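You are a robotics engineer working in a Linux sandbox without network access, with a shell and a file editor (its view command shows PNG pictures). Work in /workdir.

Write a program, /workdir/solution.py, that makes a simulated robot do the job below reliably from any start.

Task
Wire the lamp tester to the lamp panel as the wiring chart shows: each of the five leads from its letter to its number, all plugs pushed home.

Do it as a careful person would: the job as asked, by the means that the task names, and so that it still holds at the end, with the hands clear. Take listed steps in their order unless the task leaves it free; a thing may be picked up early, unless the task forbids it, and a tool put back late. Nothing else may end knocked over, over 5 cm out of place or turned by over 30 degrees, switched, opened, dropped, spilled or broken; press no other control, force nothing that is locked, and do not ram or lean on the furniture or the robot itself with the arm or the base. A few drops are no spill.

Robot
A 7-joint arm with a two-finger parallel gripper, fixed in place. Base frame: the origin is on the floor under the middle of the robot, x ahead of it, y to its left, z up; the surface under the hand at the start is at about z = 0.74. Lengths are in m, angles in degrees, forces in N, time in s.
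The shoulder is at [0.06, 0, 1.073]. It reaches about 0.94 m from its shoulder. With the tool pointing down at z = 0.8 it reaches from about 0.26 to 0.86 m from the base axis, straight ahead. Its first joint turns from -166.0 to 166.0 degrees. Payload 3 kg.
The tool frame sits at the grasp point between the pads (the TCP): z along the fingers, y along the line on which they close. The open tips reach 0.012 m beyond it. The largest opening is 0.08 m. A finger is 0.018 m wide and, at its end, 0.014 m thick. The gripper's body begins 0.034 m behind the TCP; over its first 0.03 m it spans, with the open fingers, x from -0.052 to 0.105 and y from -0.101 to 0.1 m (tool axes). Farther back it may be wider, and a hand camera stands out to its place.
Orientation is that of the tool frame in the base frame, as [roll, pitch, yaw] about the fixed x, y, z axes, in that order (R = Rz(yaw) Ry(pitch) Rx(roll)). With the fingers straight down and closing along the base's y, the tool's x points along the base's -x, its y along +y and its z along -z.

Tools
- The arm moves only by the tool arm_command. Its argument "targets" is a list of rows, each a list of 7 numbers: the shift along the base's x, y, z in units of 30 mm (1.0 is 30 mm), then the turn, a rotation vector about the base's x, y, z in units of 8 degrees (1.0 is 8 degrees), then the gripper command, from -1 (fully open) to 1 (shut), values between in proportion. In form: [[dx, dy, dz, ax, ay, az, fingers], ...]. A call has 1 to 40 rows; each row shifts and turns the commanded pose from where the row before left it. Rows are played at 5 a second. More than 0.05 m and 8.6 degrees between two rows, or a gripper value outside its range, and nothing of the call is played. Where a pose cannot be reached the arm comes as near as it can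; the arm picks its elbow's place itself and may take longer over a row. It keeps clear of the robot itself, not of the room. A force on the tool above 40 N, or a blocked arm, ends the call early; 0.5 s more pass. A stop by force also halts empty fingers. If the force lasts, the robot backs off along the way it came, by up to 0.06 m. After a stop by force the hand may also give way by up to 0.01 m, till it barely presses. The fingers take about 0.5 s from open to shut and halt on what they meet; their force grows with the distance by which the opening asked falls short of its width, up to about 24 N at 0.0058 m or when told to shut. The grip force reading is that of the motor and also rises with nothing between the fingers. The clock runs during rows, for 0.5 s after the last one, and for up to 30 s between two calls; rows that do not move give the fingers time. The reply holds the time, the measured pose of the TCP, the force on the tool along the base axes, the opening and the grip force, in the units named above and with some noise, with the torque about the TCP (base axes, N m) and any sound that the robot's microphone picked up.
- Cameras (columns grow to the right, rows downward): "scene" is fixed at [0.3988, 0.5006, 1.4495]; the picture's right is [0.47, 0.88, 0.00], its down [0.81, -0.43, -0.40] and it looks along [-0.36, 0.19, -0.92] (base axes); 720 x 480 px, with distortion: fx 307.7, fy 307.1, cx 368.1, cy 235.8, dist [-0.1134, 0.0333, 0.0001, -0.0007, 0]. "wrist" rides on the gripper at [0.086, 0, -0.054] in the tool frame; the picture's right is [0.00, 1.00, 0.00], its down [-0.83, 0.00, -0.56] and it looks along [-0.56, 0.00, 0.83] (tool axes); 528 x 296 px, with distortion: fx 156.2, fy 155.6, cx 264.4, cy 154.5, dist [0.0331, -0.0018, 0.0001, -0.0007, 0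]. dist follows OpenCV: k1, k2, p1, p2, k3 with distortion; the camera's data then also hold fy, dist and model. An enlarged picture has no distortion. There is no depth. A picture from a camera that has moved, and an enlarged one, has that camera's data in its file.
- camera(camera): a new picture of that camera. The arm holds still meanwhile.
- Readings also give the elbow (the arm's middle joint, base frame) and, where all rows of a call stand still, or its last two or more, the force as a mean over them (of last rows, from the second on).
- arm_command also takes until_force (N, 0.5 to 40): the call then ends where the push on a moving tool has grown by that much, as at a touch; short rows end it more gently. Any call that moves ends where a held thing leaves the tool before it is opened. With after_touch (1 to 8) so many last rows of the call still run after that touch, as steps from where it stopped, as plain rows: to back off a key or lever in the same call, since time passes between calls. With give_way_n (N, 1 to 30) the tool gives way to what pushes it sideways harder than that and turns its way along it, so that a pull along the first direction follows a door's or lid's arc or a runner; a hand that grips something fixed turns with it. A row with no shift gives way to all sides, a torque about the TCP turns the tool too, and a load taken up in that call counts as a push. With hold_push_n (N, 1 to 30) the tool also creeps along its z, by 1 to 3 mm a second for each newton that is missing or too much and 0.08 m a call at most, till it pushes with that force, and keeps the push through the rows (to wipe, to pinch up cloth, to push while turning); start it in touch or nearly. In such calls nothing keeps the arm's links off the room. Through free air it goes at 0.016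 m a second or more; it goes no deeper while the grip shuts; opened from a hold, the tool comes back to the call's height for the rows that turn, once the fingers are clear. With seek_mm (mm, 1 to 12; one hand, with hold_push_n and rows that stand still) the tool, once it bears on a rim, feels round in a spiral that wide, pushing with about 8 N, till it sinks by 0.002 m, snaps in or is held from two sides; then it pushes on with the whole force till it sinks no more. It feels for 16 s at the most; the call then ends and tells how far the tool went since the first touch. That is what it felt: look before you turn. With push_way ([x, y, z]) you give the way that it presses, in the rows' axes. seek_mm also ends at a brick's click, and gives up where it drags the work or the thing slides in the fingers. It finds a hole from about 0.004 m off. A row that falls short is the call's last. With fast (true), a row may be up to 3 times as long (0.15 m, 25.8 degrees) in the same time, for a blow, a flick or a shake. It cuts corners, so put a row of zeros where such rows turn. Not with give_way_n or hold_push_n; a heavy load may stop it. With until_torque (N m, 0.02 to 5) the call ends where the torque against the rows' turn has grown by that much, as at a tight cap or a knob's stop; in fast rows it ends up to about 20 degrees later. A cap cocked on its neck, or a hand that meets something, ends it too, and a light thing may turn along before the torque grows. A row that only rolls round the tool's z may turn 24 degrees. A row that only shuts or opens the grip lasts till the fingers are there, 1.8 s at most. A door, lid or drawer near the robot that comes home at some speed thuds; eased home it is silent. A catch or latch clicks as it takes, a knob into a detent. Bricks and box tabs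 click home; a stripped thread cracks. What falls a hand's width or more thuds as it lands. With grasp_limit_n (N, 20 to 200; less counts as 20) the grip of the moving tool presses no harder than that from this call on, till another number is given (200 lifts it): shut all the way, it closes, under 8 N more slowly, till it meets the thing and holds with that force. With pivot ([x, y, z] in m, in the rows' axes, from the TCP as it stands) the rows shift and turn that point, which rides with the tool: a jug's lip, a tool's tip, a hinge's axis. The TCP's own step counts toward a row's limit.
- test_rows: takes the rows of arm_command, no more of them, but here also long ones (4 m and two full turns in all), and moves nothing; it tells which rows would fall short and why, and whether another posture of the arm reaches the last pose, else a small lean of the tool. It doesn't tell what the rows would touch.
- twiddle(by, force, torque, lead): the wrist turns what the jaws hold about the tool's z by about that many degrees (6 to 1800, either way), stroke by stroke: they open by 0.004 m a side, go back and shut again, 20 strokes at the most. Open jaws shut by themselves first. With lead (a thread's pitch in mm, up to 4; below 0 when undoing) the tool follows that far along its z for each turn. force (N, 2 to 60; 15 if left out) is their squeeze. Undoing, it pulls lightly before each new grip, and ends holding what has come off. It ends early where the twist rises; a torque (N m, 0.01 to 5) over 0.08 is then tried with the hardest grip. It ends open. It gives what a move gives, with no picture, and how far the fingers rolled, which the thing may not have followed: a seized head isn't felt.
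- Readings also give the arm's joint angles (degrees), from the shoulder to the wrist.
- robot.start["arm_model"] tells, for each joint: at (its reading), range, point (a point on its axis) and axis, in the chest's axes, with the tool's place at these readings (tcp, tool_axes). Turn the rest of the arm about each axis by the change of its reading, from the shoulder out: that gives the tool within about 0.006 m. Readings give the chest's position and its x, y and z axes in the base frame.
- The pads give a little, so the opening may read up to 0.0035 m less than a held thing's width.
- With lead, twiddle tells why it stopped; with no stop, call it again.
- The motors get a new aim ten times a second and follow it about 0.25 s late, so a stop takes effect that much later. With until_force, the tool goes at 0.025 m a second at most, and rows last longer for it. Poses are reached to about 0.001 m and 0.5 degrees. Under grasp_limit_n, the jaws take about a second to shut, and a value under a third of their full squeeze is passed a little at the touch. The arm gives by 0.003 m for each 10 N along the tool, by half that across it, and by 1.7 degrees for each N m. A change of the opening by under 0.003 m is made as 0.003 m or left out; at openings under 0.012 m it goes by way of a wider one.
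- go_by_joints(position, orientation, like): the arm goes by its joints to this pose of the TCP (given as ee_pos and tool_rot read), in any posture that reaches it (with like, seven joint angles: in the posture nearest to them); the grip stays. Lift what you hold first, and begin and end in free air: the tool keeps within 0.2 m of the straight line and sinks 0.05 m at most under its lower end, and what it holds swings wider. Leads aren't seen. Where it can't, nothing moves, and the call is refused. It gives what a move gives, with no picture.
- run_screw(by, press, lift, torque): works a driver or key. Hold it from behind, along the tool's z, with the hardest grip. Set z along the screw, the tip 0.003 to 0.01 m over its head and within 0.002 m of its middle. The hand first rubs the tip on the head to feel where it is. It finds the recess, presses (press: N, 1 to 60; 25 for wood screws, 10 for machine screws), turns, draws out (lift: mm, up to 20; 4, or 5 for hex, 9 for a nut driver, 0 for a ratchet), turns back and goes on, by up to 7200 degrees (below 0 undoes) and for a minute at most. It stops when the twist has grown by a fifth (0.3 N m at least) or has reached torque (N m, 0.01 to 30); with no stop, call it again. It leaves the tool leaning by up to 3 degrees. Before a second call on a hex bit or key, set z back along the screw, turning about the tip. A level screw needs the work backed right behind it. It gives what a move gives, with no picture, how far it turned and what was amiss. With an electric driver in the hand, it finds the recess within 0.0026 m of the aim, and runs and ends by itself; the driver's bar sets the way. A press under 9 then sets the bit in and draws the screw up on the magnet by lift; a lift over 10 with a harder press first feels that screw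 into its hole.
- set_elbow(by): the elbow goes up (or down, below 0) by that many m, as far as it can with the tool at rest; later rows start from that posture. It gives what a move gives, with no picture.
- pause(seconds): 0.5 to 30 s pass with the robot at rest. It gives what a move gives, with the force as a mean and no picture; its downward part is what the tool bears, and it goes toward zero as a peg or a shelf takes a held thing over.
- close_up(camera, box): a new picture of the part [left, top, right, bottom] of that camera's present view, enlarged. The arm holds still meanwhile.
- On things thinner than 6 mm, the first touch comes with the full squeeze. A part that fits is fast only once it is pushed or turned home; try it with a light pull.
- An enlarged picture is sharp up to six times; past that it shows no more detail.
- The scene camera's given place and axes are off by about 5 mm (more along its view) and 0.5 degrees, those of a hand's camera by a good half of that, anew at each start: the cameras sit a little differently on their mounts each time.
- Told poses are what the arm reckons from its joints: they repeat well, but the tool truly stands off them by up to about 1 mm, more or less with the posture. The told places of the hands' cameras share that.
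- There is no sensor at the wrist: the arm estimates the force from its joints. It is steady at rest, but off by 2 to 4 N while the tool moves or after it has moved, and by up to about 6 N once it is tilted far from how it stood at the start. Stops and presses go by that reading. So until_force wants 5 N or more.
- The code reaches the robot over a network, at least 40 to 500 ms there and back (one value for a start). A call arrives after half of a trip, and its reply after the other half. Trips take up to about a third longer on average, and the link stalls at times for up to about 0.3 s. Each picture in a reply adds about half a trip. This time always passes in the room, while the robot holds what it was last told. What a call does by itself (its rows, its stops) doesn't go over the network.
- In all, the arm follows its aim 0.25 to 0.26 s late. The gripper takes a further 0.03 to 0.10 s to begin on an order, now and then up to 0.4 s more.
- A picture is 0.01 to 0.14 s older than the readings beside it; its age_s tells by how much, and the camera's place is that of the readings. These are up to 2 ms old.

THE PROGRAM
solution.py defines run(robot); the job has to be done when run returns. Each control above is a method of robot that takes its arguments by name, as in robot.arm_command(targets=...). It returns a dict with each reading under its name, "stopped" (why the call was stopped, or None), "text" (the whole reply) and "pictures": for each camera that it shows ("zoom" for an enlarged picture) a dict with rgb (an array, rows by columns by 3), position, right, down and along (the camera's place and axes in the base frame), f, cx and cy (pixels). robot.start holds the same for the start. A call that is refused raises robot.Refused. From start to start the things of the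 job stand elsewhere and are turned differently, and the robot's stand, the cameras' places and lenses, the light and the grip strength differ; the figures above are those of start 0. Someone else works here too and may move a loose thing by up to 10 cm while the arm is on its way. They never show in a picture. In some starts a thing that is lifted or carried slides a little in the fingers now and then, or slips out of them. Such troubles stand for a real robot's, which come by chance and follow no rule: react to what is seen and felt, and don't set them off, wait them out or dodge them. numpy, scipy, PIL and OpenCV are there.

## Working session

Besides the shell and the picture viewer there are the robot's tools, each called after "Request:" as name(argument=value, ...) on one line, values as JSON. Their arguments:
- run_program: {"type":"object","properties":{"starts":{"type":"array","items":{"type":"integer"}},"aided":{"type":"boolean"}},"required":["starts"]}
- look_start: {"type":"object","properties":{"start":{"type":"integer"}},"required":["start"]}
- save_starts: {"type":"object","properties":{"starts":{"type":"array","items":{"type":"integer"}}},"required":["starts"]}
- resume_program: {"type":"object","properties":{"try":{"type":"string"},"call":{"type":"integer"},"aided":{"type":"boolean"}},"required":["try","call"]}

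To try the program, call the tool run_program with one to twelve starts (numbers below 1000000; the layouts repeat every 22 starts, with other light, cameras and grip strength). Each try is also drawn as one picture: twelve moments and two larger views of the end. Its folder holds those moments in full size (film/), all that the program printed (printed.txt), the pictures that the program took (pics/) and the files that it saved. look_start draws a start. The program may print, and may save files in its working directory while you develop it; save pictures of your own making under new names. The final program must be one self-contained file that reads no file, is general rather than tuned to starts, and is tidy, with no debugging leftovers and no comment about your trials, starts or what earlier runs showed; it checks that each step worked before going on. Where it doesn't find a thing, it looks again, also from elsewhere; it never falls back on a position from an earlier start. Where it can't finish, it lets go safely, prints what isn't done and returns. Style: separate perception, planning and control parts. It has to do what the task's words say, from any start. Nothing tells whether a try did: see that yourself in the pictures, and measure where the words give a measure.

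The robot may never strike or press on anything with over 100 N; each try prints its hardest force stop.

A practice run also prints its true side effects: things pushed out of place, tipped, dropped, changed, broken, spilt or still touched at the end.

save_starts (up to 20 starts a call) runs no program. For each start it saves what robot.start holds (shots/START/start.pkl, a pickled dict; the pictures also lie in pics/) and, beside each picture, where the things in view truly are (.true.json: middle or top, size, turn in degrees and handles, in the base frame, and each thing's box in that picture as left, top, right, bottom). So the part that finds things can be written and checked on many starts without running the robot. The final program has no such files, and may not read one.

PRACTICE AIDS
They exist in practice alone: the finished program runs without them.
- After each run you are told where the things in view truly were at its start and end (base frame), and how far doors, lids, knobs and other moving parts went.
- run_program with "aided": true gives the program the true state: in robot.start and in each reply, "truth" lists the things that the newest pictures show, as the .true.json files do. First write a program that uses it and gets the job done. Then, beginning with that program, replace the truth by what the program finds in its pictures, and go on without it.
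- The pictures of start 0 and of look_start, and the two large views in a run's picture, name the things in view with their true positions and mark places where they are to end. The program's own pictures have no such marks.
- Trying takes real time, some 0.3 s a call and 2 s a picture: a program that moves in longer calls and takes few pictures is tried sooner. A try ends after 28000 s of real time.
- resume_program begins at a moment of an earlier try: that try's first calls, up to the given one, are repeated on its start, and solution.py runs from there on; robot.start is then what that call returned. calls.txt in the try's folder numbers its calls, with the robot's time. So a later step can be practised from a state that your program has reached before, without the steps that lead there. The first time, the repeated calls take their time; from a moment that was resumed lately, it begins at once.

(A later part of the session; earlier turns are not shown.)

View /workdir/v/a.png

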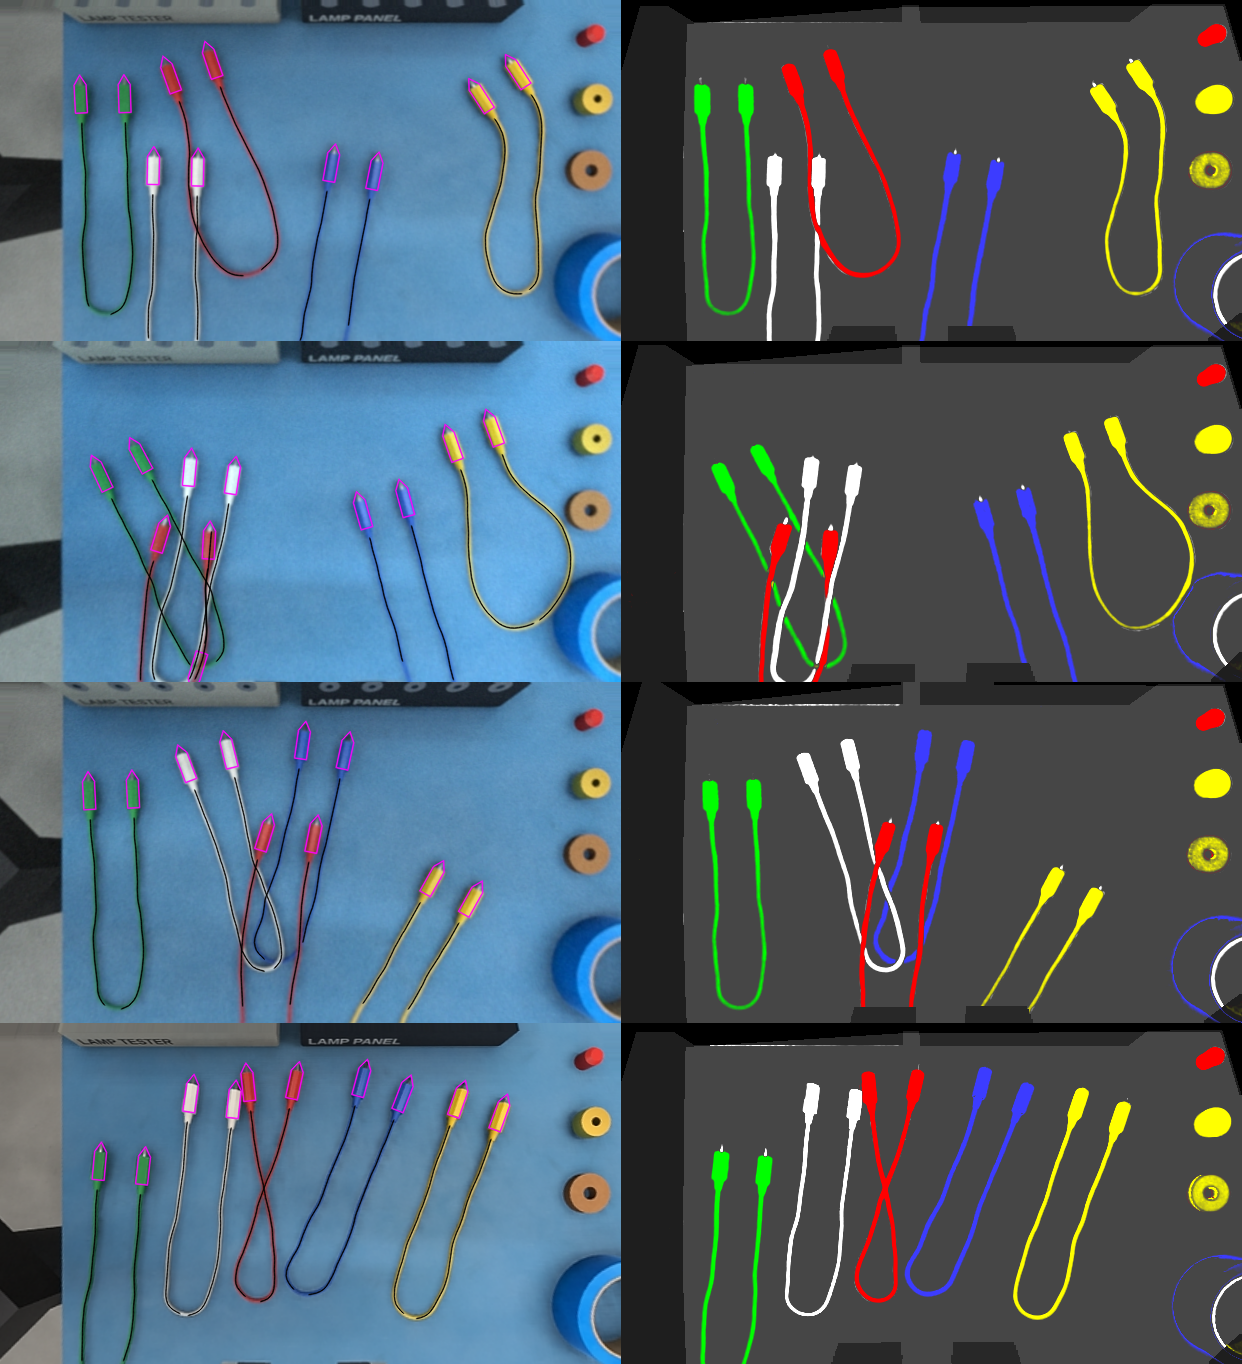

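```bash
cd /workdir && ls && cat mk.sh && cat src/00_head.py src/10_view.py src/20_boxes.py
```

```text
base.py
dev.py
lib.py
mk.sh
mont.py
pics
runs
shots
solution.py
src
start0
t1.py
t2.py
t3.py
t4.py
t5.py
t6.py
t7.py
t8.py
v
viz.py
cat src/*.py > lib.py
"""Wire the lamp tester to the lamp panel as the wiring chart shows.

The file has four parts: the shapes of the things, perception, planning and control.
Lengths are in metres and angles in degrees, in the base frame unless told otherwise.
"""
from dataclasses import dataclass, field, replace

import cv2
import numpy as np
from scipy import ndimage
from scipy.optimize import least_squares, linear_sum_assignment
from scipy.spatial.transform import Rotation

# ======================================================================================
# Shapes of the things
# ======================================================================================

UP = np.array([0.0, 0.0, 1.0])
BENCH_Z = 0.74

BOX_LENGTH, BOX_DEPTH, BOX_HEIGHT = 0.204, 0.078, 0.086
SOCKET_PITCH, SOCKET_HEIGHT, RING_RADIUS = 0.038, 0.040, 0.009
SOCKET_OFFSETS = SOCKET_PITCH * np.arange(-2, 3)
LAMP_WIDTH, LAMP_LENGTH, LAMP_HEIGHT = 0.013, 0.060, 0.088

PLUG_RADIUS, BODY_HALF = 0.006, 0.014
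PIN_RADIUS, PIN_END, BOOT_END = 0.0027, 0.024, -0.024
CORD_RADIUS = 0.0018
COLOURS = ("red", "yellow", "green", "blue", "white")

CAMERA_PLACE = np.array([0.086, 0.0, -0.054])
CAMERA_AXES = np.array([[0.0, -0.827, -0.562], [1.0, 0.0, 0.0], [0.0, -0.562, 0.827]])
CAMERA_LEAN = 34.2


def level(heading):
    """The horizontal unit vector with that heading."""
    return np.array([np.cos(np.radians(heading)), np.sin(np.radians(heading)), 0.0])


def heading_of(vector):
    return float(np.degrees(np.arctan2(vector[1], vector[0])))


def wrap(angle):
    return (angle + 180.0) % 360.0 - 180.0


def block_corners(low, high):
    return np.array([[x, y, z] for x in (low[0], high[0]) for y in (low[1], high[1])
                     for z in (low[2], high[2])])


def finger_blocks(opening):
    """Each finger's pad and link, as the low and high corners of blocks in the tool frame."""
    blocks = []
    for side in (-1.0, 1.0):
        for wide, inner, outer, back, front in ((0.009, 0.0, 0.0145, -0.007, 0.012),
                                                (0.0105, 0.008, 0.026, -0.034, -0.007)):
            span = sorted([side * (opening / 2 + inner), side * (opening / 2 + outer)])
            blocks.append((np.array([-wide, span[0], back]), np.array([wide, span[1], front])))
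    return blocks


@dataclass(frozen=True)
class Pose:
    """A pose of the TCP, the camera towards the heading.

    The fingers point down, tipped forward by tilt; the wrist then leans to the left by lean.
    The heading is not wrapped, so that it also tells which way round the wrist is turned.
    """
    position: np.ndarray
    heading: float
    tilt: float = 0.0
    lean: float = 0.0

    @property
    def axes(self):
        angles = [self.heading, 180.0 - self.lean, self.tilt]
        return Rotation.from_euler("ZXY", angles, degrees=True).as_matrix()

    def shifted(self, shift):
        return replace(self, position=self.position + shift)

    def towards(self, other, share):
        return Pose(*(mine + share * (theirs - mine) for mine, theirs in (
            (self.position, other.position), (self.heading, other.heading),
            (self.tilt, other.tilt), (self.lean, other.lean))))

    def placing(self, local, point):
        """The same orientation, with that point of the tool at this point of the room."""
        return replace(self, position=point - self.axes @ local)


@dataclass
class Box:
    """A box with five sockets: the middle socket, and the heading that leads into it."""
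    centre: np.ndarray
    heading: float

    @property
    def inward(self):
        return level(self.heading)

    @property
    def right(self):
        return level(self.heading - 90.0)

    def socket(self, index):
        return self.centre + SOCKET_OFFSETS[index] * self.right


class Trouble(Exception):
    """A step did not work."""


# ======================================================================================
# Perception
# ======================================================================================

class View:
    """A picture with its camera.

    mount is the camera's shift and turn from its told place; hand is the TCP's place, its
    axes and the opening of the fingers at the time.
    """

    def __init__(self, picture, mount=None, hand=None):
        self.picture, self.hand = picture, hand
        self.rgb = np.asarray(picture["rgb"], np.float32)
        self.focal = np.array([picture["f"], picture.get("fy", picture["f"])], float)
        self.middle = np.array([picture["cx"], picture["cy"]], float)
        self.dist = np.asarray(picture.get("dist", np.zeros(5)), float)
        self.position, self.axes = self.mounted(picture, mount)

    @staticmethod
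    def mounted(picture, mount):
        position = np.asarray(picture["position"], float)
        axes = np.column_stack([picture["right"], picture["down"], picture["along"]])
        if mount is None:
            return position, axes
        return position + axes @ mount[:3], axes @ Rotation.from_rotvec(mount[3:]).as_matrix()

    def pixels(self, points):
        local = (np.asarray(points) - self.position) @ self.axes
        flat = local[..., :2] / np.maximum(local[..., 2:], 1e-4)
        square = (flat ** 2).sum(-1, keepdims=True)
        bent = flat * (1.0 + self.dist[0] * square + self.dist[1] * square ** 2)
        return np.where(square < 5.0, bent * self.focal + self.middle, -1e3)

    def sample(self, points):
        """The colours at a two-dimensional array of points, and which of them are in view."""
        pixels = self.pixels(points).astype(np.float32)
        size = np.array(self.rgb.shape[1::-1]) - 1
        seen = ((pixels >= 0) & (pixels <= size)).all(-1)
        colours = cv2.remap(self.rgb, pixels, None, cv2.INTER_LINEAR,
                            borderMode=cv2.BORDER_REPLICATE)
        return colours, seen

    def behind_hand(self, points):
        """Which of a two-dimensional array of points the fingers hide."""
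        position, axes, opening = self.hand
        mask = np.zeros(self.rgb.shape[:2], np.uint8)
        for low, high in finger_blocks(opening):
            outline = self.pixels(position + block_corners(low - 0.002, high + 0.002) @ axes.T)
            cv2.fillConvexPoly(mask, cv2.convexHull(outline.astype(np.int32)), 1)
        return cv2.remap(mask, self.pixels(points).astype(np.float32), None, cv2.INTER_NEAREST) > 0


class Sheet:
    """A grid of cells on a plane, laid out like a picture round a middle point."""

    def __init__(self, middle, right, up, width, height, cell):
        self.middle, self.right, self.up, self.cell = np.asarray(middle), right, up, cell
        self.half = np.round([width / cell / 2, height / cell / 2]).astype(int)
        self.shape = (2 * self.half[1] + 1, 2 * self.half[0] + 1)

    @classmethod
    def flat(cls, middle, heading, width, height, cell):
        return cls(middle, level(heading - 90.0), level(heading), width, height, cell)

    def points(self, cells=None):
        if cells is None:
            cells = np.stack(np.meshgrid(np.arange(self.shape[1]), np.arange(self.shape[0])), -1)
        offset = (np.asarray(cells, float) - self.half) * self.cell
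        return self.middle + offset[..., :1] * self.right - offset[..., 1:] * self.up

    def cells(self, points):
        offset = np.asarray(points) - self.middle
        return np.stack([offset @ self.right, -offset @ self.up], -1) / self.cell + self.half


def ramp(value, low, high):
    """Rises from 0 at low to 1 at high."""
    return np.clip((value - low) / (high - low), 0.0, 1.0)


def hue_logs(rgb):
    """Red and blue against green, as logarithms: these change little in a shadow."""
    logs = np.log(rgb + 6.0)
    return logs[..., 0] - logs[..., 1], logs[..., 2] - logs[..., 1]


def turned_pattern(pattern, heading, reach, cell):
    """A filter for a flat sheet, from a pattern over (ahead, aside) turned from the sheet's up."""
    steps = np.arange(-round(reach / cell), round(reach / cell) + 1) * cell
    right, up = np.meshgrid(steps, -steps)
    turn = np.radians(heading)
    ahead = up * np.cos(turn) - right * np.sin(turn)
    aside = right * np.cos(turn) + up * np.sin(turn)
    return pattern(ahead, aside).astype(np.float32)


def contrast(inside, outside):
    """Filter weights that give the mean over one region less the mean over another."""
    return inside / inside.sum() - outside / outside.sum()


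# ---- the two boxes --------------------------------------------------------------------

def lamp_pattern(ahead, aside):
    off_lamp = np.abs(aside[..., None] - SOCKET_OFFSETS).min(-1)
    lamps = (off_lamp < LAMP_WIDTH / 2) & (np.abs(ahead) < LAMP_LENGTH / 2)
    top = (np.abs(aside) < BOX_LENGTH / 2 + 0.01) & (np.abs(ahead) < BOX_DEPTH / 2 + 0.01)
    return contrast(lamps, top & ~lamps)


def find_panel(view):
    """The lamp panel, by the five orange lamps on its top, or None. It faces the robot."""
    sheet = Sheet.flat([0.2, 0.0, BENCH_Z + LAMP_HEIGHT], 90.0, 1.6, 2.0, 0.004)
    rgb, seen = view.sample(sheet.points())
    red, blue = hue_logs(rgb)
    orange = (ramp(red, 0.2, 0.45) * ramp(-blue, 0.1, 0.35) * ramp(rgb[..., 0], 70, 130) * seen)
    best = (0.0, None, None)
    for turn in range(0, 180, 3):
        match = cv2.filter2D(orange.astype(np.float32), -1,
                             turned_pattern(lamp_pattern, turn, 0.125, sheet.cell))
        _, score, _, cell = cv2.minMaxLoc(match)
        if score > best[0]:
            best = (score, cell, 90.0 + turn)
    score, cell, heading = best
    if score < 0.4:
        return None, score
    top = sheet.points(cell)
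    if level(heading) @ top < 0:
        heading += 180.0
    centre = top - level(heading) * BOX_DEPTH / 2 - UP * (LAMP_HEIGHT - SOCKET_HEIGHT)
    return Box(centre, wrap(heading)), score


def display_pattern(ahead, aside):
    glass = (np.abs(aside) < 0.039) & (np.abs(ahead) < 0.014)
    frame = (np.abs(aside) < 0.043) & (np.abs(ahead) < 0.018)
    top = (np.abs(aside) < BOX_LENGTH / 2) & (np.abs(ahead) < BOX_DEPTH / 2)
    return np.where(top, np.where(glass, 0.7, np.where(frame, 0.15, 1.0)), 0.4)


def find_tester(view, panel):
    """The lamp tester, by its pale top with a framed display, near the panel; or None."""
    middle = panel.centre + UP * (BOX_HEIGHT - SOCKET_HEIGHT) + panel.inward * BOX_DEPTH / 2
    sheet = Sheet.flat(middle, panel.heading, 0.9, 0.4, 0.002)
    rgb, _ = view.sample(sheet.points())
    pale = rgb[..., :2].min(-1)
    best = (0.0, None, None)
    for turn in range(-20, 21, 2):
        pattern = turned_pattern(display_pattern, turn, 0.108, sheet.cell)[26:-26]
        _, score, _, cell = cv2.minMaxLoc(cv2.matchTemplate(pale, pattern, cv2.TM_CCOEFF_NORMED))
        if score > best[0]:
            best = (score, np.add(cell, np.array(pattern.shape[::-1]) // 2), panel.heading + turn)
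    score, cell, heading = best
    if score < 0.5:
        return None, score
    centre = sheet.points(cell) - level(heading) * BOX_DEPTH / 2 - UP * (BOX_HEIGHT - SOCKET_HEIGHT)
    return Box(centre, heading), score


def ring_rim(rgb, guess, radius):
    """The middle of a socket's ring, from its rim in a square-on picture; None if unclear."""
    angles = np.linspace(0.0, 2.0 * np.pi, 60, endpoint=False)
    spokes = np.column_stack([np.cos(angles), np.sin(angles)])
    radii = radius * np.linspace(0.62, 1.4, 48)
    middle = np.asarray(guess, float)
    for _ in range(3):
        cells = middle + spokes[:, None] * radii[:, None]
        rings = cv2.remap(rgb, cells.astype(np.float32), None, cv2.INTER_LINEAR)
        change = np.median(rings[:, -10:], (0, 1)) - np.median(rings[:, :10], (0, 1))
        if np.linalg.norm(change) < 8.0:
            return None
        slope = ndimage.gaussian_filter1d(rings @ change, 2.0, axis=1, order=1)
        weight = np.maximum(slope - 0.5 * slope.max(1, keepdims=True), 0.0) + 1e-9
        rim = weight @ radii / weight.sum(1)
        shape = np.column_stack([spokes, np.ones(len(angles)), np.cos(2 * angles), np.sin(2 * angles)])
        fit = least_squares(lambda terms: shape @ terms - rim, [0, 0, radius, 0, 0],
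                            loss="soft_l1", f_scale=0.01 * radius)
        middle = middle + fit.x[:2]
    round_enough = np.median(np.abs(fit.fun)) < 0.03 * radius and abs(fit.x[2] / radius - 1) < 0.15
    return middle if round_enough else None


def find_sockets(view, box):
    """The pixels of the box's sockets, by their index, in a view of its front."""
    sheet = Sheet(box.centre, box.right, UP, 0.26, 0.07, 0.0004)
    rgb, seen = view.sample(sheet.points())
    radius = RING_RADIUS / sheet.cell
    smooth = cv2.GaussianBlur(rgb[..., 0], (0, 0), 1.5)
    steps = np.arange(-35, 36)
    distance = np.hypot(*np.meshgrid(steps, steps)) / radius
    ring = contrast((distance > 0.55) & (distance < 0.95), (distance > 1.05) & (distance < 1.45))
    disc = np.abs(cv2.filter2D(np.log(smooth + 20.0), -1, ring.astype(np.float32))) * seen
    slack = ndimage.maximum_filter(disc, 11)
    shifts = np.round(SOCKET_OFFSETS / sheet.cell).astype(int)
    row = sum(np.roll(slack, -shift, axis=1) for shift in shifts)
    row[:, np.abs(np.arange(sheet.shape[1]) - sheet.half[0]) > 0.018 / sheet.cell] = 0.0
    row[np.abs(np.arange(sheet.shape[0]) - sheet.half[1]) > 0.016 / sheet.cell] = 0.0
    column, line = cv2.minMaxLoc(ndimage.uniform_filter(row, 5))[3]
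    found = {}
    for index, shift in enumerate(shifts):
        corner = np.array([column + shift - 10, line - 10])
        near = disc[corner[1]:corner[1] + 21, corner[0]:corner[0] + 21]
        guess = corner + cv2.minMaxLoc(near)[3]
        if seen[guess[1] - 30:guess[1] + 31, guess[0] - 30:guess[0] + 31].all():
            middle = ring_rim(rgb, guess, radius)
            if middle is not None:
                found[index] = view.pixels(sheet.points(middle))
    return found


def adjust(sightings, boxes, mount):
    """Fits the boxes and the hand camera's mount to the sockets seen from several poses.

    A sighting is (picture, number of the box, {index of the socket: pixel}). Each picture
    may be off by a small shift of its own, as the told poses are.
    """
    def unpack(terms):
        return terms[:6], [Box(terms[6 + 4 * n:9 + 4 * n], terms[9 + 4 * n]) for n in range(2)]

    def misses(terms):
        trial_mount, trial_boxes = unpack(terms)
        shifts = terms[14:].reshape(-1, 3)
        parts = [trial_mount[:3] / 0.003, trial_mount[3:] / 0.006, shifts.ravel() / 0.0003,
                 [(trial_boxes[0].centre[2] - trial_boxes[1].centre[2]) / 0.0005],
                 [(trial_boxes[0].centre[2] - BENCH_Z - SOCKET_HEIGHT) / 0.005]]
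        for (picture, number, pixels), shift in zip(sightings, shifts):
            position, axes = View.mounted(picture, trial_mount)
            local = (np.array([trial_boxes[number].socket(i) for i in pixels]) - position - shift) @ axes
            seen = (np.array(list(pixels.values())) - [picture["cx"], picture["cy"]]) / picture["f"]
            parts.append(((local[:, :2] / local[:, 2:] - seen) / 0.0008).ravel())
        return np.concatenate(parts)

    start = np.concatenate([mount] + [[*box.centre, box.heading] for box in boxes]
                           + [np.zeros(3 * len(sightings))])
    fit = least_squares(misses, start, x_scale="jac", loss="soft_l1", f_scale=2.0)
    return *unpack(fit.x), float(np.sqrt(np.mean(fit.fun ** 2)))
```

```bash
cd /workdir && cat src/40_leads.py src/60_arm.py && cat viz.py mont.py dev.py && cat t4.py t8.py
```

```text
# ---- the leads on the bench -----------------------------------------------------------

def mat_hue(rgb):
    """The hue of the blue mat, which tells the picture's colour cast."""
    red, blue = hue_logs(rgb)
    bluish = (red < -0.22) & (red > -0.8) & (blue > 0.08) & (blue < 0.42) & (rgb[..., 1] > 40)
    if bluish.sum() < 200:
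        raise Trouble("the bench's mat is not in view")
    return np.array([np.median(red[bluish]), np.median(blue[bluish])])


def lead_shades(rgb, hue, spread):
    """How much each pixel looks like each lead, and like the mat, from 0 to 1."""
    red, blue = np.subtract(hue_logs(rgb), hue[:, None, None])
    mat = ramp(-np.abs(red), -0.2, -0.12) * ramp(-np.abs(blue), -0.14, -0.08)
    weight = mat.astype(np.float32) + 1e-4
    around = (cv2.GaussianBlur(rgb * weight[..., None], (0, 0), spread)
              / cv2.GaussianBlur(weight, (0, 0), spread)[..., None])
    brighter = np.log((rgb + 6.0) / (around + 6.0))
    shades = {
        "red": ramp(red, 0.5, 0.8) * ramp(blue + 0.5 * red, -0.15, 0.05),
        "yellow": ramp(-blue, 0.35, 0.65) * ramp(red, 0.0, 0.15) * ramp(-blue - 0.5 * red, 0.1, 0.3),
        "green": ramp(-blue, 0.15, 0.45) * ramp(-red, -0.05, 0.1),
        "blue": ramp(blue, 0.07, 0.2) * ramp(-np.abs(red), -0.55, -0.4) * ramp(rgb[..., 2], 35, 55),
        "white": (ramp(brighter[..., 0], 0.25, 0.55) * ramp(brighter[..., 2], -0.2, -0.05)
                  * ramp(red, 0.1, 0.25) * ramp(-red, -0.7, -0.58) * ramp(blue, -0.48, -0.38)),
    }
    return {name: shade.astype(np.float32) for name, shade in shades.items()}, mat


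@dataclass
class Plug:
    """A plug that lies on the bench: the middle of its body, and where its pin points."""
    colour: str
    centre: np.ndarray
    heading: float
    score: float = 0.0

    def at(self, ahead, left=0.0):
        return (self.centre + np.multiply.outer(ahead, level(self.heading))
                + np.multiply.outer(left, level(self.heading + 90.0)))


def patch(ahead, aside):
    """Sample points (ahead, aside) over a range of each, in mm steps and on both sides."""
    along = np.arange(ahead[0], ahead[1] + 1e-6, 0.002)
    across = np.arange(aside[0], aside[1] + 1e-6, 0.001)
    return np.stack(np.meshgrid(along, np.concatenate([across, -across]))).reshape(2, -1)


PLUG_BODY = patch((-0.013, 0.013), (0.0005, 0.0055))
PLUG_FLANKS = np.hstack([patch((-0.013, 0.013), (0.007, 0.010)), patch((-0.023, -0.016), (0.0055, 0.0085))])
PLUG_NOSE = np.hstack([patch((0.0155, 0.0215), (0.0035, 0.0065)), patch((0.026, 0.032), (0.0005, 0.0015))])
PLUG_TAIL = np.hstack([patch((-0.023, -0.015), (0.0005, 0.0025)), patch((-0.036, -0.024), (0.0005, 0.0005))])


class BenchMap:
    """What lies on the bench in front of the boxes, seen from above in one view."""

    def __init__(self, view, sheet, boxes, hue=None):
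        self.sheet = sheet
        points = sheet.points()
        rgb, self.seen = view.sample(points)
        self.seen &= ~view.behind_hand(points)
        for box in boxes:
            self.seen &= ~behind_box(view.position, points, box)
        self.hue = mat_hue(rgb[self.seen]) if hue is None else hue
        shades, mat = lead_shades(rgb, self.hue, 0.008 / sheet.cell)
        self.mat = (mat > 0.5) & self.seen
        self.top = self.bench_top()
        self.shades = {name: shade * self.seen for name, shade in shades.items()}
        self.shades["white"] *= self.top
        self.rgb = rgb

    def bench_top(self):
        """The cells over the bench: the hull of the mat, a little inside its edges."""
        size = int(round(0.012 / self.sheet.cell)) | 1
        solid = cv2.morphologyEx(self.mat.astype(np.uint8), cv2.MORPH_OPEN, np.ones((size, size)))
        top = np.zeros(self.sheet.shape, np.uint8)
        if solid.any():
            cv2.fillConvexPoly(top, cv2.convexHull(cv2.findNonZero(solid)), 1)
        return cv2.erode(top, np.ones((size // 3 | 1,) * 2)).astype(bool)

    def read(self, layer, points, outside=0.0):
        cells = self.sheet.cells(points)
        return ndimage.map_coordinates(np.asarray(layer, np.float32), [cells[..., 1], cells[..., 0]],
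                                       order=1, cval=outside)

    def others(self, colour):
        return np.max([shade for name, shade in self.shades.items() if name != colour], axis=0)

    def plugs(self, colour):
        """The plugs of that colour, best first."""
        own = self.shades[colour]
        covered = np.maximum(own, 0.55 * np.maximum(self.others(colour), ~self.seen))
        solid = cv2.GaussianBlur(own, (0, 0), 0.0035 / self.sheet.cell)
        peaks = (solid > 0.55) & (solid == ndimage.maximum_filter(solid, int(0.012 / self.sheet.cell)))
        labels, count = ndimage.label(peaks)
        cells = ndimage.center_of_mass(peaks, labels, range(1, count + 1))
        found = [self.fit_plug(colour, own, covered, self.sheet.points(cell[::-1])) for cell in cells]
        plugs = []
        for plug in sorted(found, key=lambda plug: -plug.score):
            if plug.score > 0.55 and all(np.linalg.norm(plug.centre - p.centre) > 0.011 for p in plugs):
                plugs.append(plug)
        return plugs

    def fit_plug(self, colour, own, covered, near):
        def likeness(centres, headings):
            turn = np.radians(headings)[:, None]

            def mean(layer, part):
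                x = centres[:, :1] + part[0] * np.cos(turn) - part[1] * np.sin(turn)
                y = centres[:, 1:2] + part[0] * np.sin(turn) + part[1] * np.cos(turn)
                return self.read(layer, np.stack([x, y, np.zeros_like(x)], -1)).mean(1)
            tail = mean(covered, PLUG_TAIL)
            return (mean(covered, PLUG_BODY) * (0.6 + 0.4 * tail)
                    - 0.7 * mean(own, PLUG_FLANKS) - 0.35 * mean(own, PLUG_NOSE))

        def best(trials):
            scores = likeness(np.array([t[0] for t in trials]), np.array([t[1] for t in trials]))
            return Plug(colour, *trials[int(scores.argmax())], float(scores.max()))

        plug = best([(near + level(heading) * shift, heading) for heading in range(0, 360, 12)
                     for shift in np.arange(-0.012, 0.0121, 0.003)])
        for step in (1.0, 1.0, 0.5, 0.25):
            plug = best([(plug.at(0.002 * step * a, 0.001 * step * b), plug.heading + 4.0 * step * c)
                         for a in (0, -1, 1) for b in (0, -1, 1) for c in (0, -1, 1)])
        return plug

    def cord(self, colour, start, heading, length):
        """The line that a cord takes from a point on, in steps of 4 mm, as far as it shows."""
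        own = cv2.GaussianBlur(self.shades[colour], (0, 0), 0.001 / self.sheet.cell)
        layer = np.maximum(own, 0.3 * np.maximum(self.others(colour), ~self.seen))
        bends = np.array([0.0, -4.0, 4.0, -9.0, 9.0, -16.0, 16.0])
        lines, headings, scores = start[None, None], np.array([heading], float), np.zeros(1)
        for _ in range(int(length / 0.004)):
            turned = (headings[:, None] + bends).ravel()
            step = 0.004 * np.column_stack([np.cos(np.radians(turned)), np.sin(np.radians(turned)), 0 * turned])
            ends = np.repeat(lines[:, -1], len(bends), 0) + step
            gains = (scores[:, None] - (bends / 30.0) ** 2).ravel() + self.read(layer, ends)
            keep = np.argsort(-gains)[:60]
            lines = np.concatenate([lines[keep // len(bends)], ends[keep, None]], 1)
            headings, scores = turned[keep], gains[keep]
        shown = np.cumsum(self.read(own, lines[0]) - 0.3)
        return lines[0][:int(shown.argmax()) + 1]


def behind_box(eye, points, box):
    """Which points the box hides from the eye, or stands on."""
    frame = np.column_stack([box.right, box.inward, UP])
    start, way = (eye - box.centre) @ frame, (points - eye) @ frame
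    way = np.where(np.abs(way) < 1e-9, 1e-9, way)
    low = (np.array([-BOX_LENGTH / 2 - 0.002, -0.002, -0.1]) - start) / way
    high = (np.array([BOX_LENGTH / 2 + 0.002, 1.0, BOX_HEIGHT - SOCKET_HEIGHT]) - start) / way
    enter, leave = np.minimum(low, high).max(-1), np.maximum(low, high).min(-1)
    return (enter < leave) & (enter < 1.0)


# ======================================================================================
# Control
# ======================================================================================

class Arm:
    """Moves the tool through poses, works the fingers and takes pictures."""

    def __init__(self, robot):
        self.robot = robot
        self.reply = robot.start
        self.opening = float(robot.start["width"])
        self.mount = np.zeros(6)
        self.heard = []
        self.lens = robot.start["pictures"]["wrist"]
        azimuth = heading_of(self.position)
        heading = azimuth + (heading_of(self.axes[:, 0]) - azimuth - 40.0) % 360.0 + 40.0
        self.pose = Pose(self.position, heading)
        self.aim = (self.position, self.pose.axes)

    @property
    def position(self):
        return np.array(self.reply["ee_pos"], float)

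    @property
    def axes(self):
        return Rotation.from_euler("xyz", self.reply["tool_rot"], degrees=True).as_matrix()

    @property
    def width(self):
        return float(self.reply["width"])

    @property
    def force(self):
        return np.array(self.reply["ft_force"], float)

    def row(self, shift=(0.0, 0.0, 0.0), turn=(0.0, 0.0, 0.0)):
        grip = float(np.clip(1.0 - self.opening / 0.04, -1.0, 1.0))
        return [*map(float, np.divide(shift, 0.03)), *map(float, np.divide(turn, 8.0)), grip]

    def steps(self, poses, stride, turn):
        """The poses that the rows end in, on the way through the given ones."""
        steps, last = [], self.pose
        for pose in poses:
            angle = np.linalg.norm([pose.heading - last.heading, pose.tilt - last.tilt,
                                    pose.lean - last.lean])
            distance = np.linalg.norm(pose.position - last.position)
            count = int(max(1, np.ceil(distance / stride), np.ceil(angle / turn)))
            steps += [last.towards(pose, (n + 1) / count) for n in range(count)]
            last = pose
        return steps

    def rows(self, steps):
        rows, (position, axes) = [], self.aim
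        for step in steps:
            turn = Rotation.from_matrix(step.axes @ axes.T).as_rotvec(degrees=True)
            rows.append(self.row(step.position - position, turn))
            position, axes = step.position, step.axes
        return rows

    def send(self, rows, **options):
        self.reply = self.robot.arm_command(targets=rows, **options)
        if self.reply.get("heard"):
            self.heard.append(str(self.reply["heard"]))

    def in_reach(self, *poses):
        rows = self.rows(self.steps(poses, 0.06, 20.0))
        return len(rows) <= 40 and "every row is in reach" in self.robot.test_rows(targets=rows)["text"]

    def move(self, *poses, stride=0.03, turn=6.5, **options):
        """Goes through the poses; tells whether it got to the last without being stopped."""
        steps = self.steps(poses, stride, turn)
        for first in range(0, len(steps), 40):
            part = steps[first:first + 40]
            self.send(self.rows(part), **options)
            if self.reply["stopped"] or "out of reach" in self.reply["text"]:
                self.take_over(part)
                return False
            self.pose, self.aim = part[-1], (part[-1].position, part[-1].axes)
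        return True

    def take_over(self, steps):
        """Goes on from where the tool truly is, after a move that fell short."""
        def miss(step):
            return (np.linalg.norm(step.position - self.position)
                    + 0.1 * np.linalg.norm(step.axes - self.axes))
        self.pose = replace(min([self.pose, *steps], key=miss), position=self.position)
        self.aim = (self.position, self.axes)

    def go(self, *poses, **options):
        if not self.move(*poses, **options):
            raise Trouble(f"the arm fell short: {self.reply['stopped'] or 'out of reach'}")

    def settle(self):
        """Takes out what is left between the pose asked and the pose reached, in free air."""
        for _ in range(3):
            shift = self.pose.position - self.position
            turn = Rotation.from_matrix(self.pose.axes @ self.axes.T).as_rotvec(degrees=True)
            if np.linalg.norm(shift) < 0.0004 and np.linalg.norm(turn) < 0.5:
                break
            if np.linalg.norm(shift) > 0.01 or np.linalg.norm(turn) > 5.0:
                raise Trouble("the arm is held off its aim")
            self.send([self.row(0.8 * shift, 0.8 * turn), self.row()])
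            self.aim = (self.pose.position, self.pose.axes)

    def rest(self):
        self.send([self.row()])

    def grip(self, opening):
        if opening != self.opening:
            self.opening = opening
            self.send([self.row()])

    def look(self, points=None):
        """A view from the hand camera, enlarged as far as still shows all the points."""
        if points is None:
            return View(self.robot.camera(camera="wrist")["pictures"]["wrist"], self.mount)
        axes = self.axes @ CAMERA_AXES
        told = dict(self.lens, position=self.position + self.axes @ CAMERA_PLACE,
                    right=axes[:, 0], down=axes[:, 1], along=axes[:, 2])
        size = np.array(self.lens["rgb"].shape[1::-1])
        pixels = np.clip(View(told, self.mount).pixels(np.reshape(points, (-1, 3))), 0, size)
        low, high = pixels.min(0), pixels.max(0)
        half = size / 2 * np.clip(((high - low) / size).max(), 1 / 6, 1.0)
        middle = np.clip((low + high) / 2, half, size - half)
        box = [int(round(edge)) for edge in (*(middle - half), *(middle + half))]
        return View(self.robot.close_up(camera="wrist", box=box)["pictures"]["zoom"], self.mount)

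from lib import *
PAL=dict(red=(255,0,0),yellow=(255,255,0),green=(0,255,0),blue=(60,60,255),white=(255,255,255))
def draw(m,plugs=(),lines=()):
    seg=np.zeros(m.sheet.shape+(3,))+40*m.top[...,None]+30*m.seen[...,None]
    for k,s in m.shades.items(): seg=seg*(1-s[...,None])+s[...,None]*np.array(PAL[k])
    seg=np.clip(seg,0,255).astype(np.uint8); im=np.clip(m.rgb,0,255).astype(np.uint8).copy()
    for p in plugs:
        c=m.sheet.cells(p.at(np.array([-.014,.014,.024,.014,-.014]),np.array([-.006,-.006,0,.006,.006])))
        cv2.polylines(im,[np.round(c*16).astype(np.int32)],True,(255,0,255),1,cv2.LINE_AA,4)
    for l in lines: cv2.polylines(im,[np.round(m.sheet.cells(l)*16).astype(np.int32)],False,(0,0,0),1,cv2.LINE_AA,4)
    return im,seg
import sys,cv2,numpy as np
out=sys.argv[1]; cols=int(sys.argv[2]); sc=float(sys.argv[3]); ims=[cv2.imread(f) for f in sys.argv[4:]]
h=max(i.shape[0] for i in ims); w=max(i.shape[1] for i in ims)
L=[]
for i,f in zip(ims,sys.argv[4:]):
    c=np.zeros((h,w,3),np.uint8); c[:i.shape[0],:i.shape[1]]=i
    c=cv2.resize(c,None,fx=sc,fy=sc,interpolation=cv2.INTER_CUBIC if sc>=1 else cv2.INTER_AREA)
    cv2.putText(c,f.split('/')[-1][:-4],(3,14),0,0.45,(255,0,255),1); L.append(c)
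while len(L)%cols: L.append(L[0]*0)
cv2.imwrite(out,np.vstack([np.hstack(L[i:i+cols]) for i in range(0,len(L),cols)]))
import numpy as np, cv2, pickle, json
def rays(p, uv):
    uv=np.asarray(uv,float).reshape(-1,1,2)
    K=np.array([[p['f'],0,p['cx']],[0,p.get('fy',p['f']),p['cy']],[0,0,1]])
    d=np.asarray(p.get('dist',np.zeros(5)),float)
    n=cv2.undistortPoints(uv,K,d).reshape(-1,2)
    return n[:,:1]*np.asarray(p['right'])+n[:,1:]*np.asarray(p['down'])+np.asarray(p['along'])
def onz(p,uv,z):
    r=rays(p,uv); o=np.asarray(p['position'])
    return o+r*((z-o[2])/r[:,2])[:,None]
def load(path):
    p=json.load(open(path.replace('.png','.json'))); p={k:(np.array(v) if isinstance(v,list) else v) for k,v in p.items()}
    p['rgb']=cv2.imread(path)[:,:,::-1].copy(); return p
from lib import *
import pickle,json,time
np.set_printoptions(suppress=True,precision=3,linewidth=200)
d=pickle.load(open('shots/0/start.pkl','rb')); M=d['arm_model']
def fk(q):
    R=np.eye(3); t=np.zeros(3)
    for a,p,ax,qq in zip(M['at'],M['point'],M['axis'],q):
        r=Rotation.from_rotvec(np.array(ax)/np.linalg.norm(ax)*np.radians(qq-a)).as_matrix(); p=np.array(p)
        t=t+R@(p-r@p); R=R@r
    return R@M['tcp']+t+[0,0,1.073], R@np.array(M['tool_axes']).T
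def ik(p,R,q0=(50,45,5,95,45,45,60)):
    lo,hi=np.array(M['range']).T
    def f(q):
        a,b=fk(q); return np.r_[(a-p)*1000,Rotation.from_matrix(b@R.T).as_rotvec(degrees=True)*3,q[2]*0.005]
    r=least_squares(f,q0,bounds=(lo,hi)); return r.x,np.linalg.norm(r.fun[:6])
if __name__=='__main__':
  for i in range(22):
    d=pickle.load(open(f'shots/{i}/start.pkl','rb'))
    c=[find_panel(View(d['pictures'][c])) for c in ('wrist','scene')]; b=max(c,key=lambda x:x[1])[0]
    th=json.load(open(f'shots/{i}/pics/000_scene.true.json'))['things']; tw=json.load(open(f'shots/{i}/pics/000_wrist.true.json'))['things']
    P={tuple(x['centre']):x for x in th+tw if 'plug' in x['name']}
    if b is None: b=Box(np.array([.3,.68,.78]),135); print('?',end='')
    b.heading=135; o=b.centre-0.226*b.right
    s=' '.join(f"{x['name'][0]}({(np.array(c)-o)@b.right*1000:.0f},{-(np.array(c)-o)@b.inward*1000:.0f},{wrap(x['yaw']-90-135):.0f}{'' if x['tilt']==90 and c[2]==0.746 else ' z%.0f t%d'%(c[2]*1000-746,x['tilt'])})" for c,x in sorted(P.items(),key=lambda kv:np.array(kv[0])@b.right))
    far=max(P.values(),key=lambda x:np.hypot(*x['centre'][:2]))
    q,e=ik(b.socket(4)-b.inward*0.02,tool_axes(135,35)); q2,e2=ik(np.array(far['centre'])+UP*0.01,tool_axes(far['yaw']-90,35))
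    print(i,b.centre[:2],s,'| q4',q[3].round(),round(e),q2[3].round(),round(e2))
from viz import *
import pickle,time
rows=[]
for i in (1,7,8,9,16,6):
    D=pickle.load(open(f'runs/009_start{i}/D.pkl','rb')); p=D['survey'][0]
    boxes=[Box(*b) for b in D['boxes2']]
    R=np.column_stack([p['right'],p['down'],p['along']])@CAMERA_AXES.T
    v=View(p,D['mount'],(p['position']-R@CAMERA_PLACE,R,0.02))
    mid=(boxes[0].centre+boxes[1].centre)/2+0.02*boxes[0].right-0.15*boxes[0].inward; mid[2]=0.747
    t=time.time(); m=BenchMap(v,Sheet.flat(mid,boxes[0].heading,0.62,0.34,0.001),boxes); t1=time.time()
    P=[q for c in COLOURS for q in m.plugs(c)]; t2=time.time()
    L=[m.cord(q.colour,q.at(BOOT_END),q.heading+180,0.2) for q in P]
    s=''
    for q in P:
        T=min([t for t in D['truth'] if t['name']==q.colour+' plug'],key=lambda t:np.linalg.norm(t['centre']-q.centre)); e=(q.centre-T['centre'])*1000
        s+=f' {q.colour[0]}{q.score:.2f}({e@level(q.heading):.1f},{e@level(q.heading+90):.1f},{wrap(q.heading-T["yaw"]+90):.0f})'
    print(i,f'{t1-t:.1f} {t2-t1:.1f} {time.time()-t2:.1f}',s)
    rows.append(np.hstack(draw(m,P,L)))
cv2.imwrite('v/a.png',np.vstack([rows[k] for k in (1,2,3,5)])[:,:,::-1])
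```

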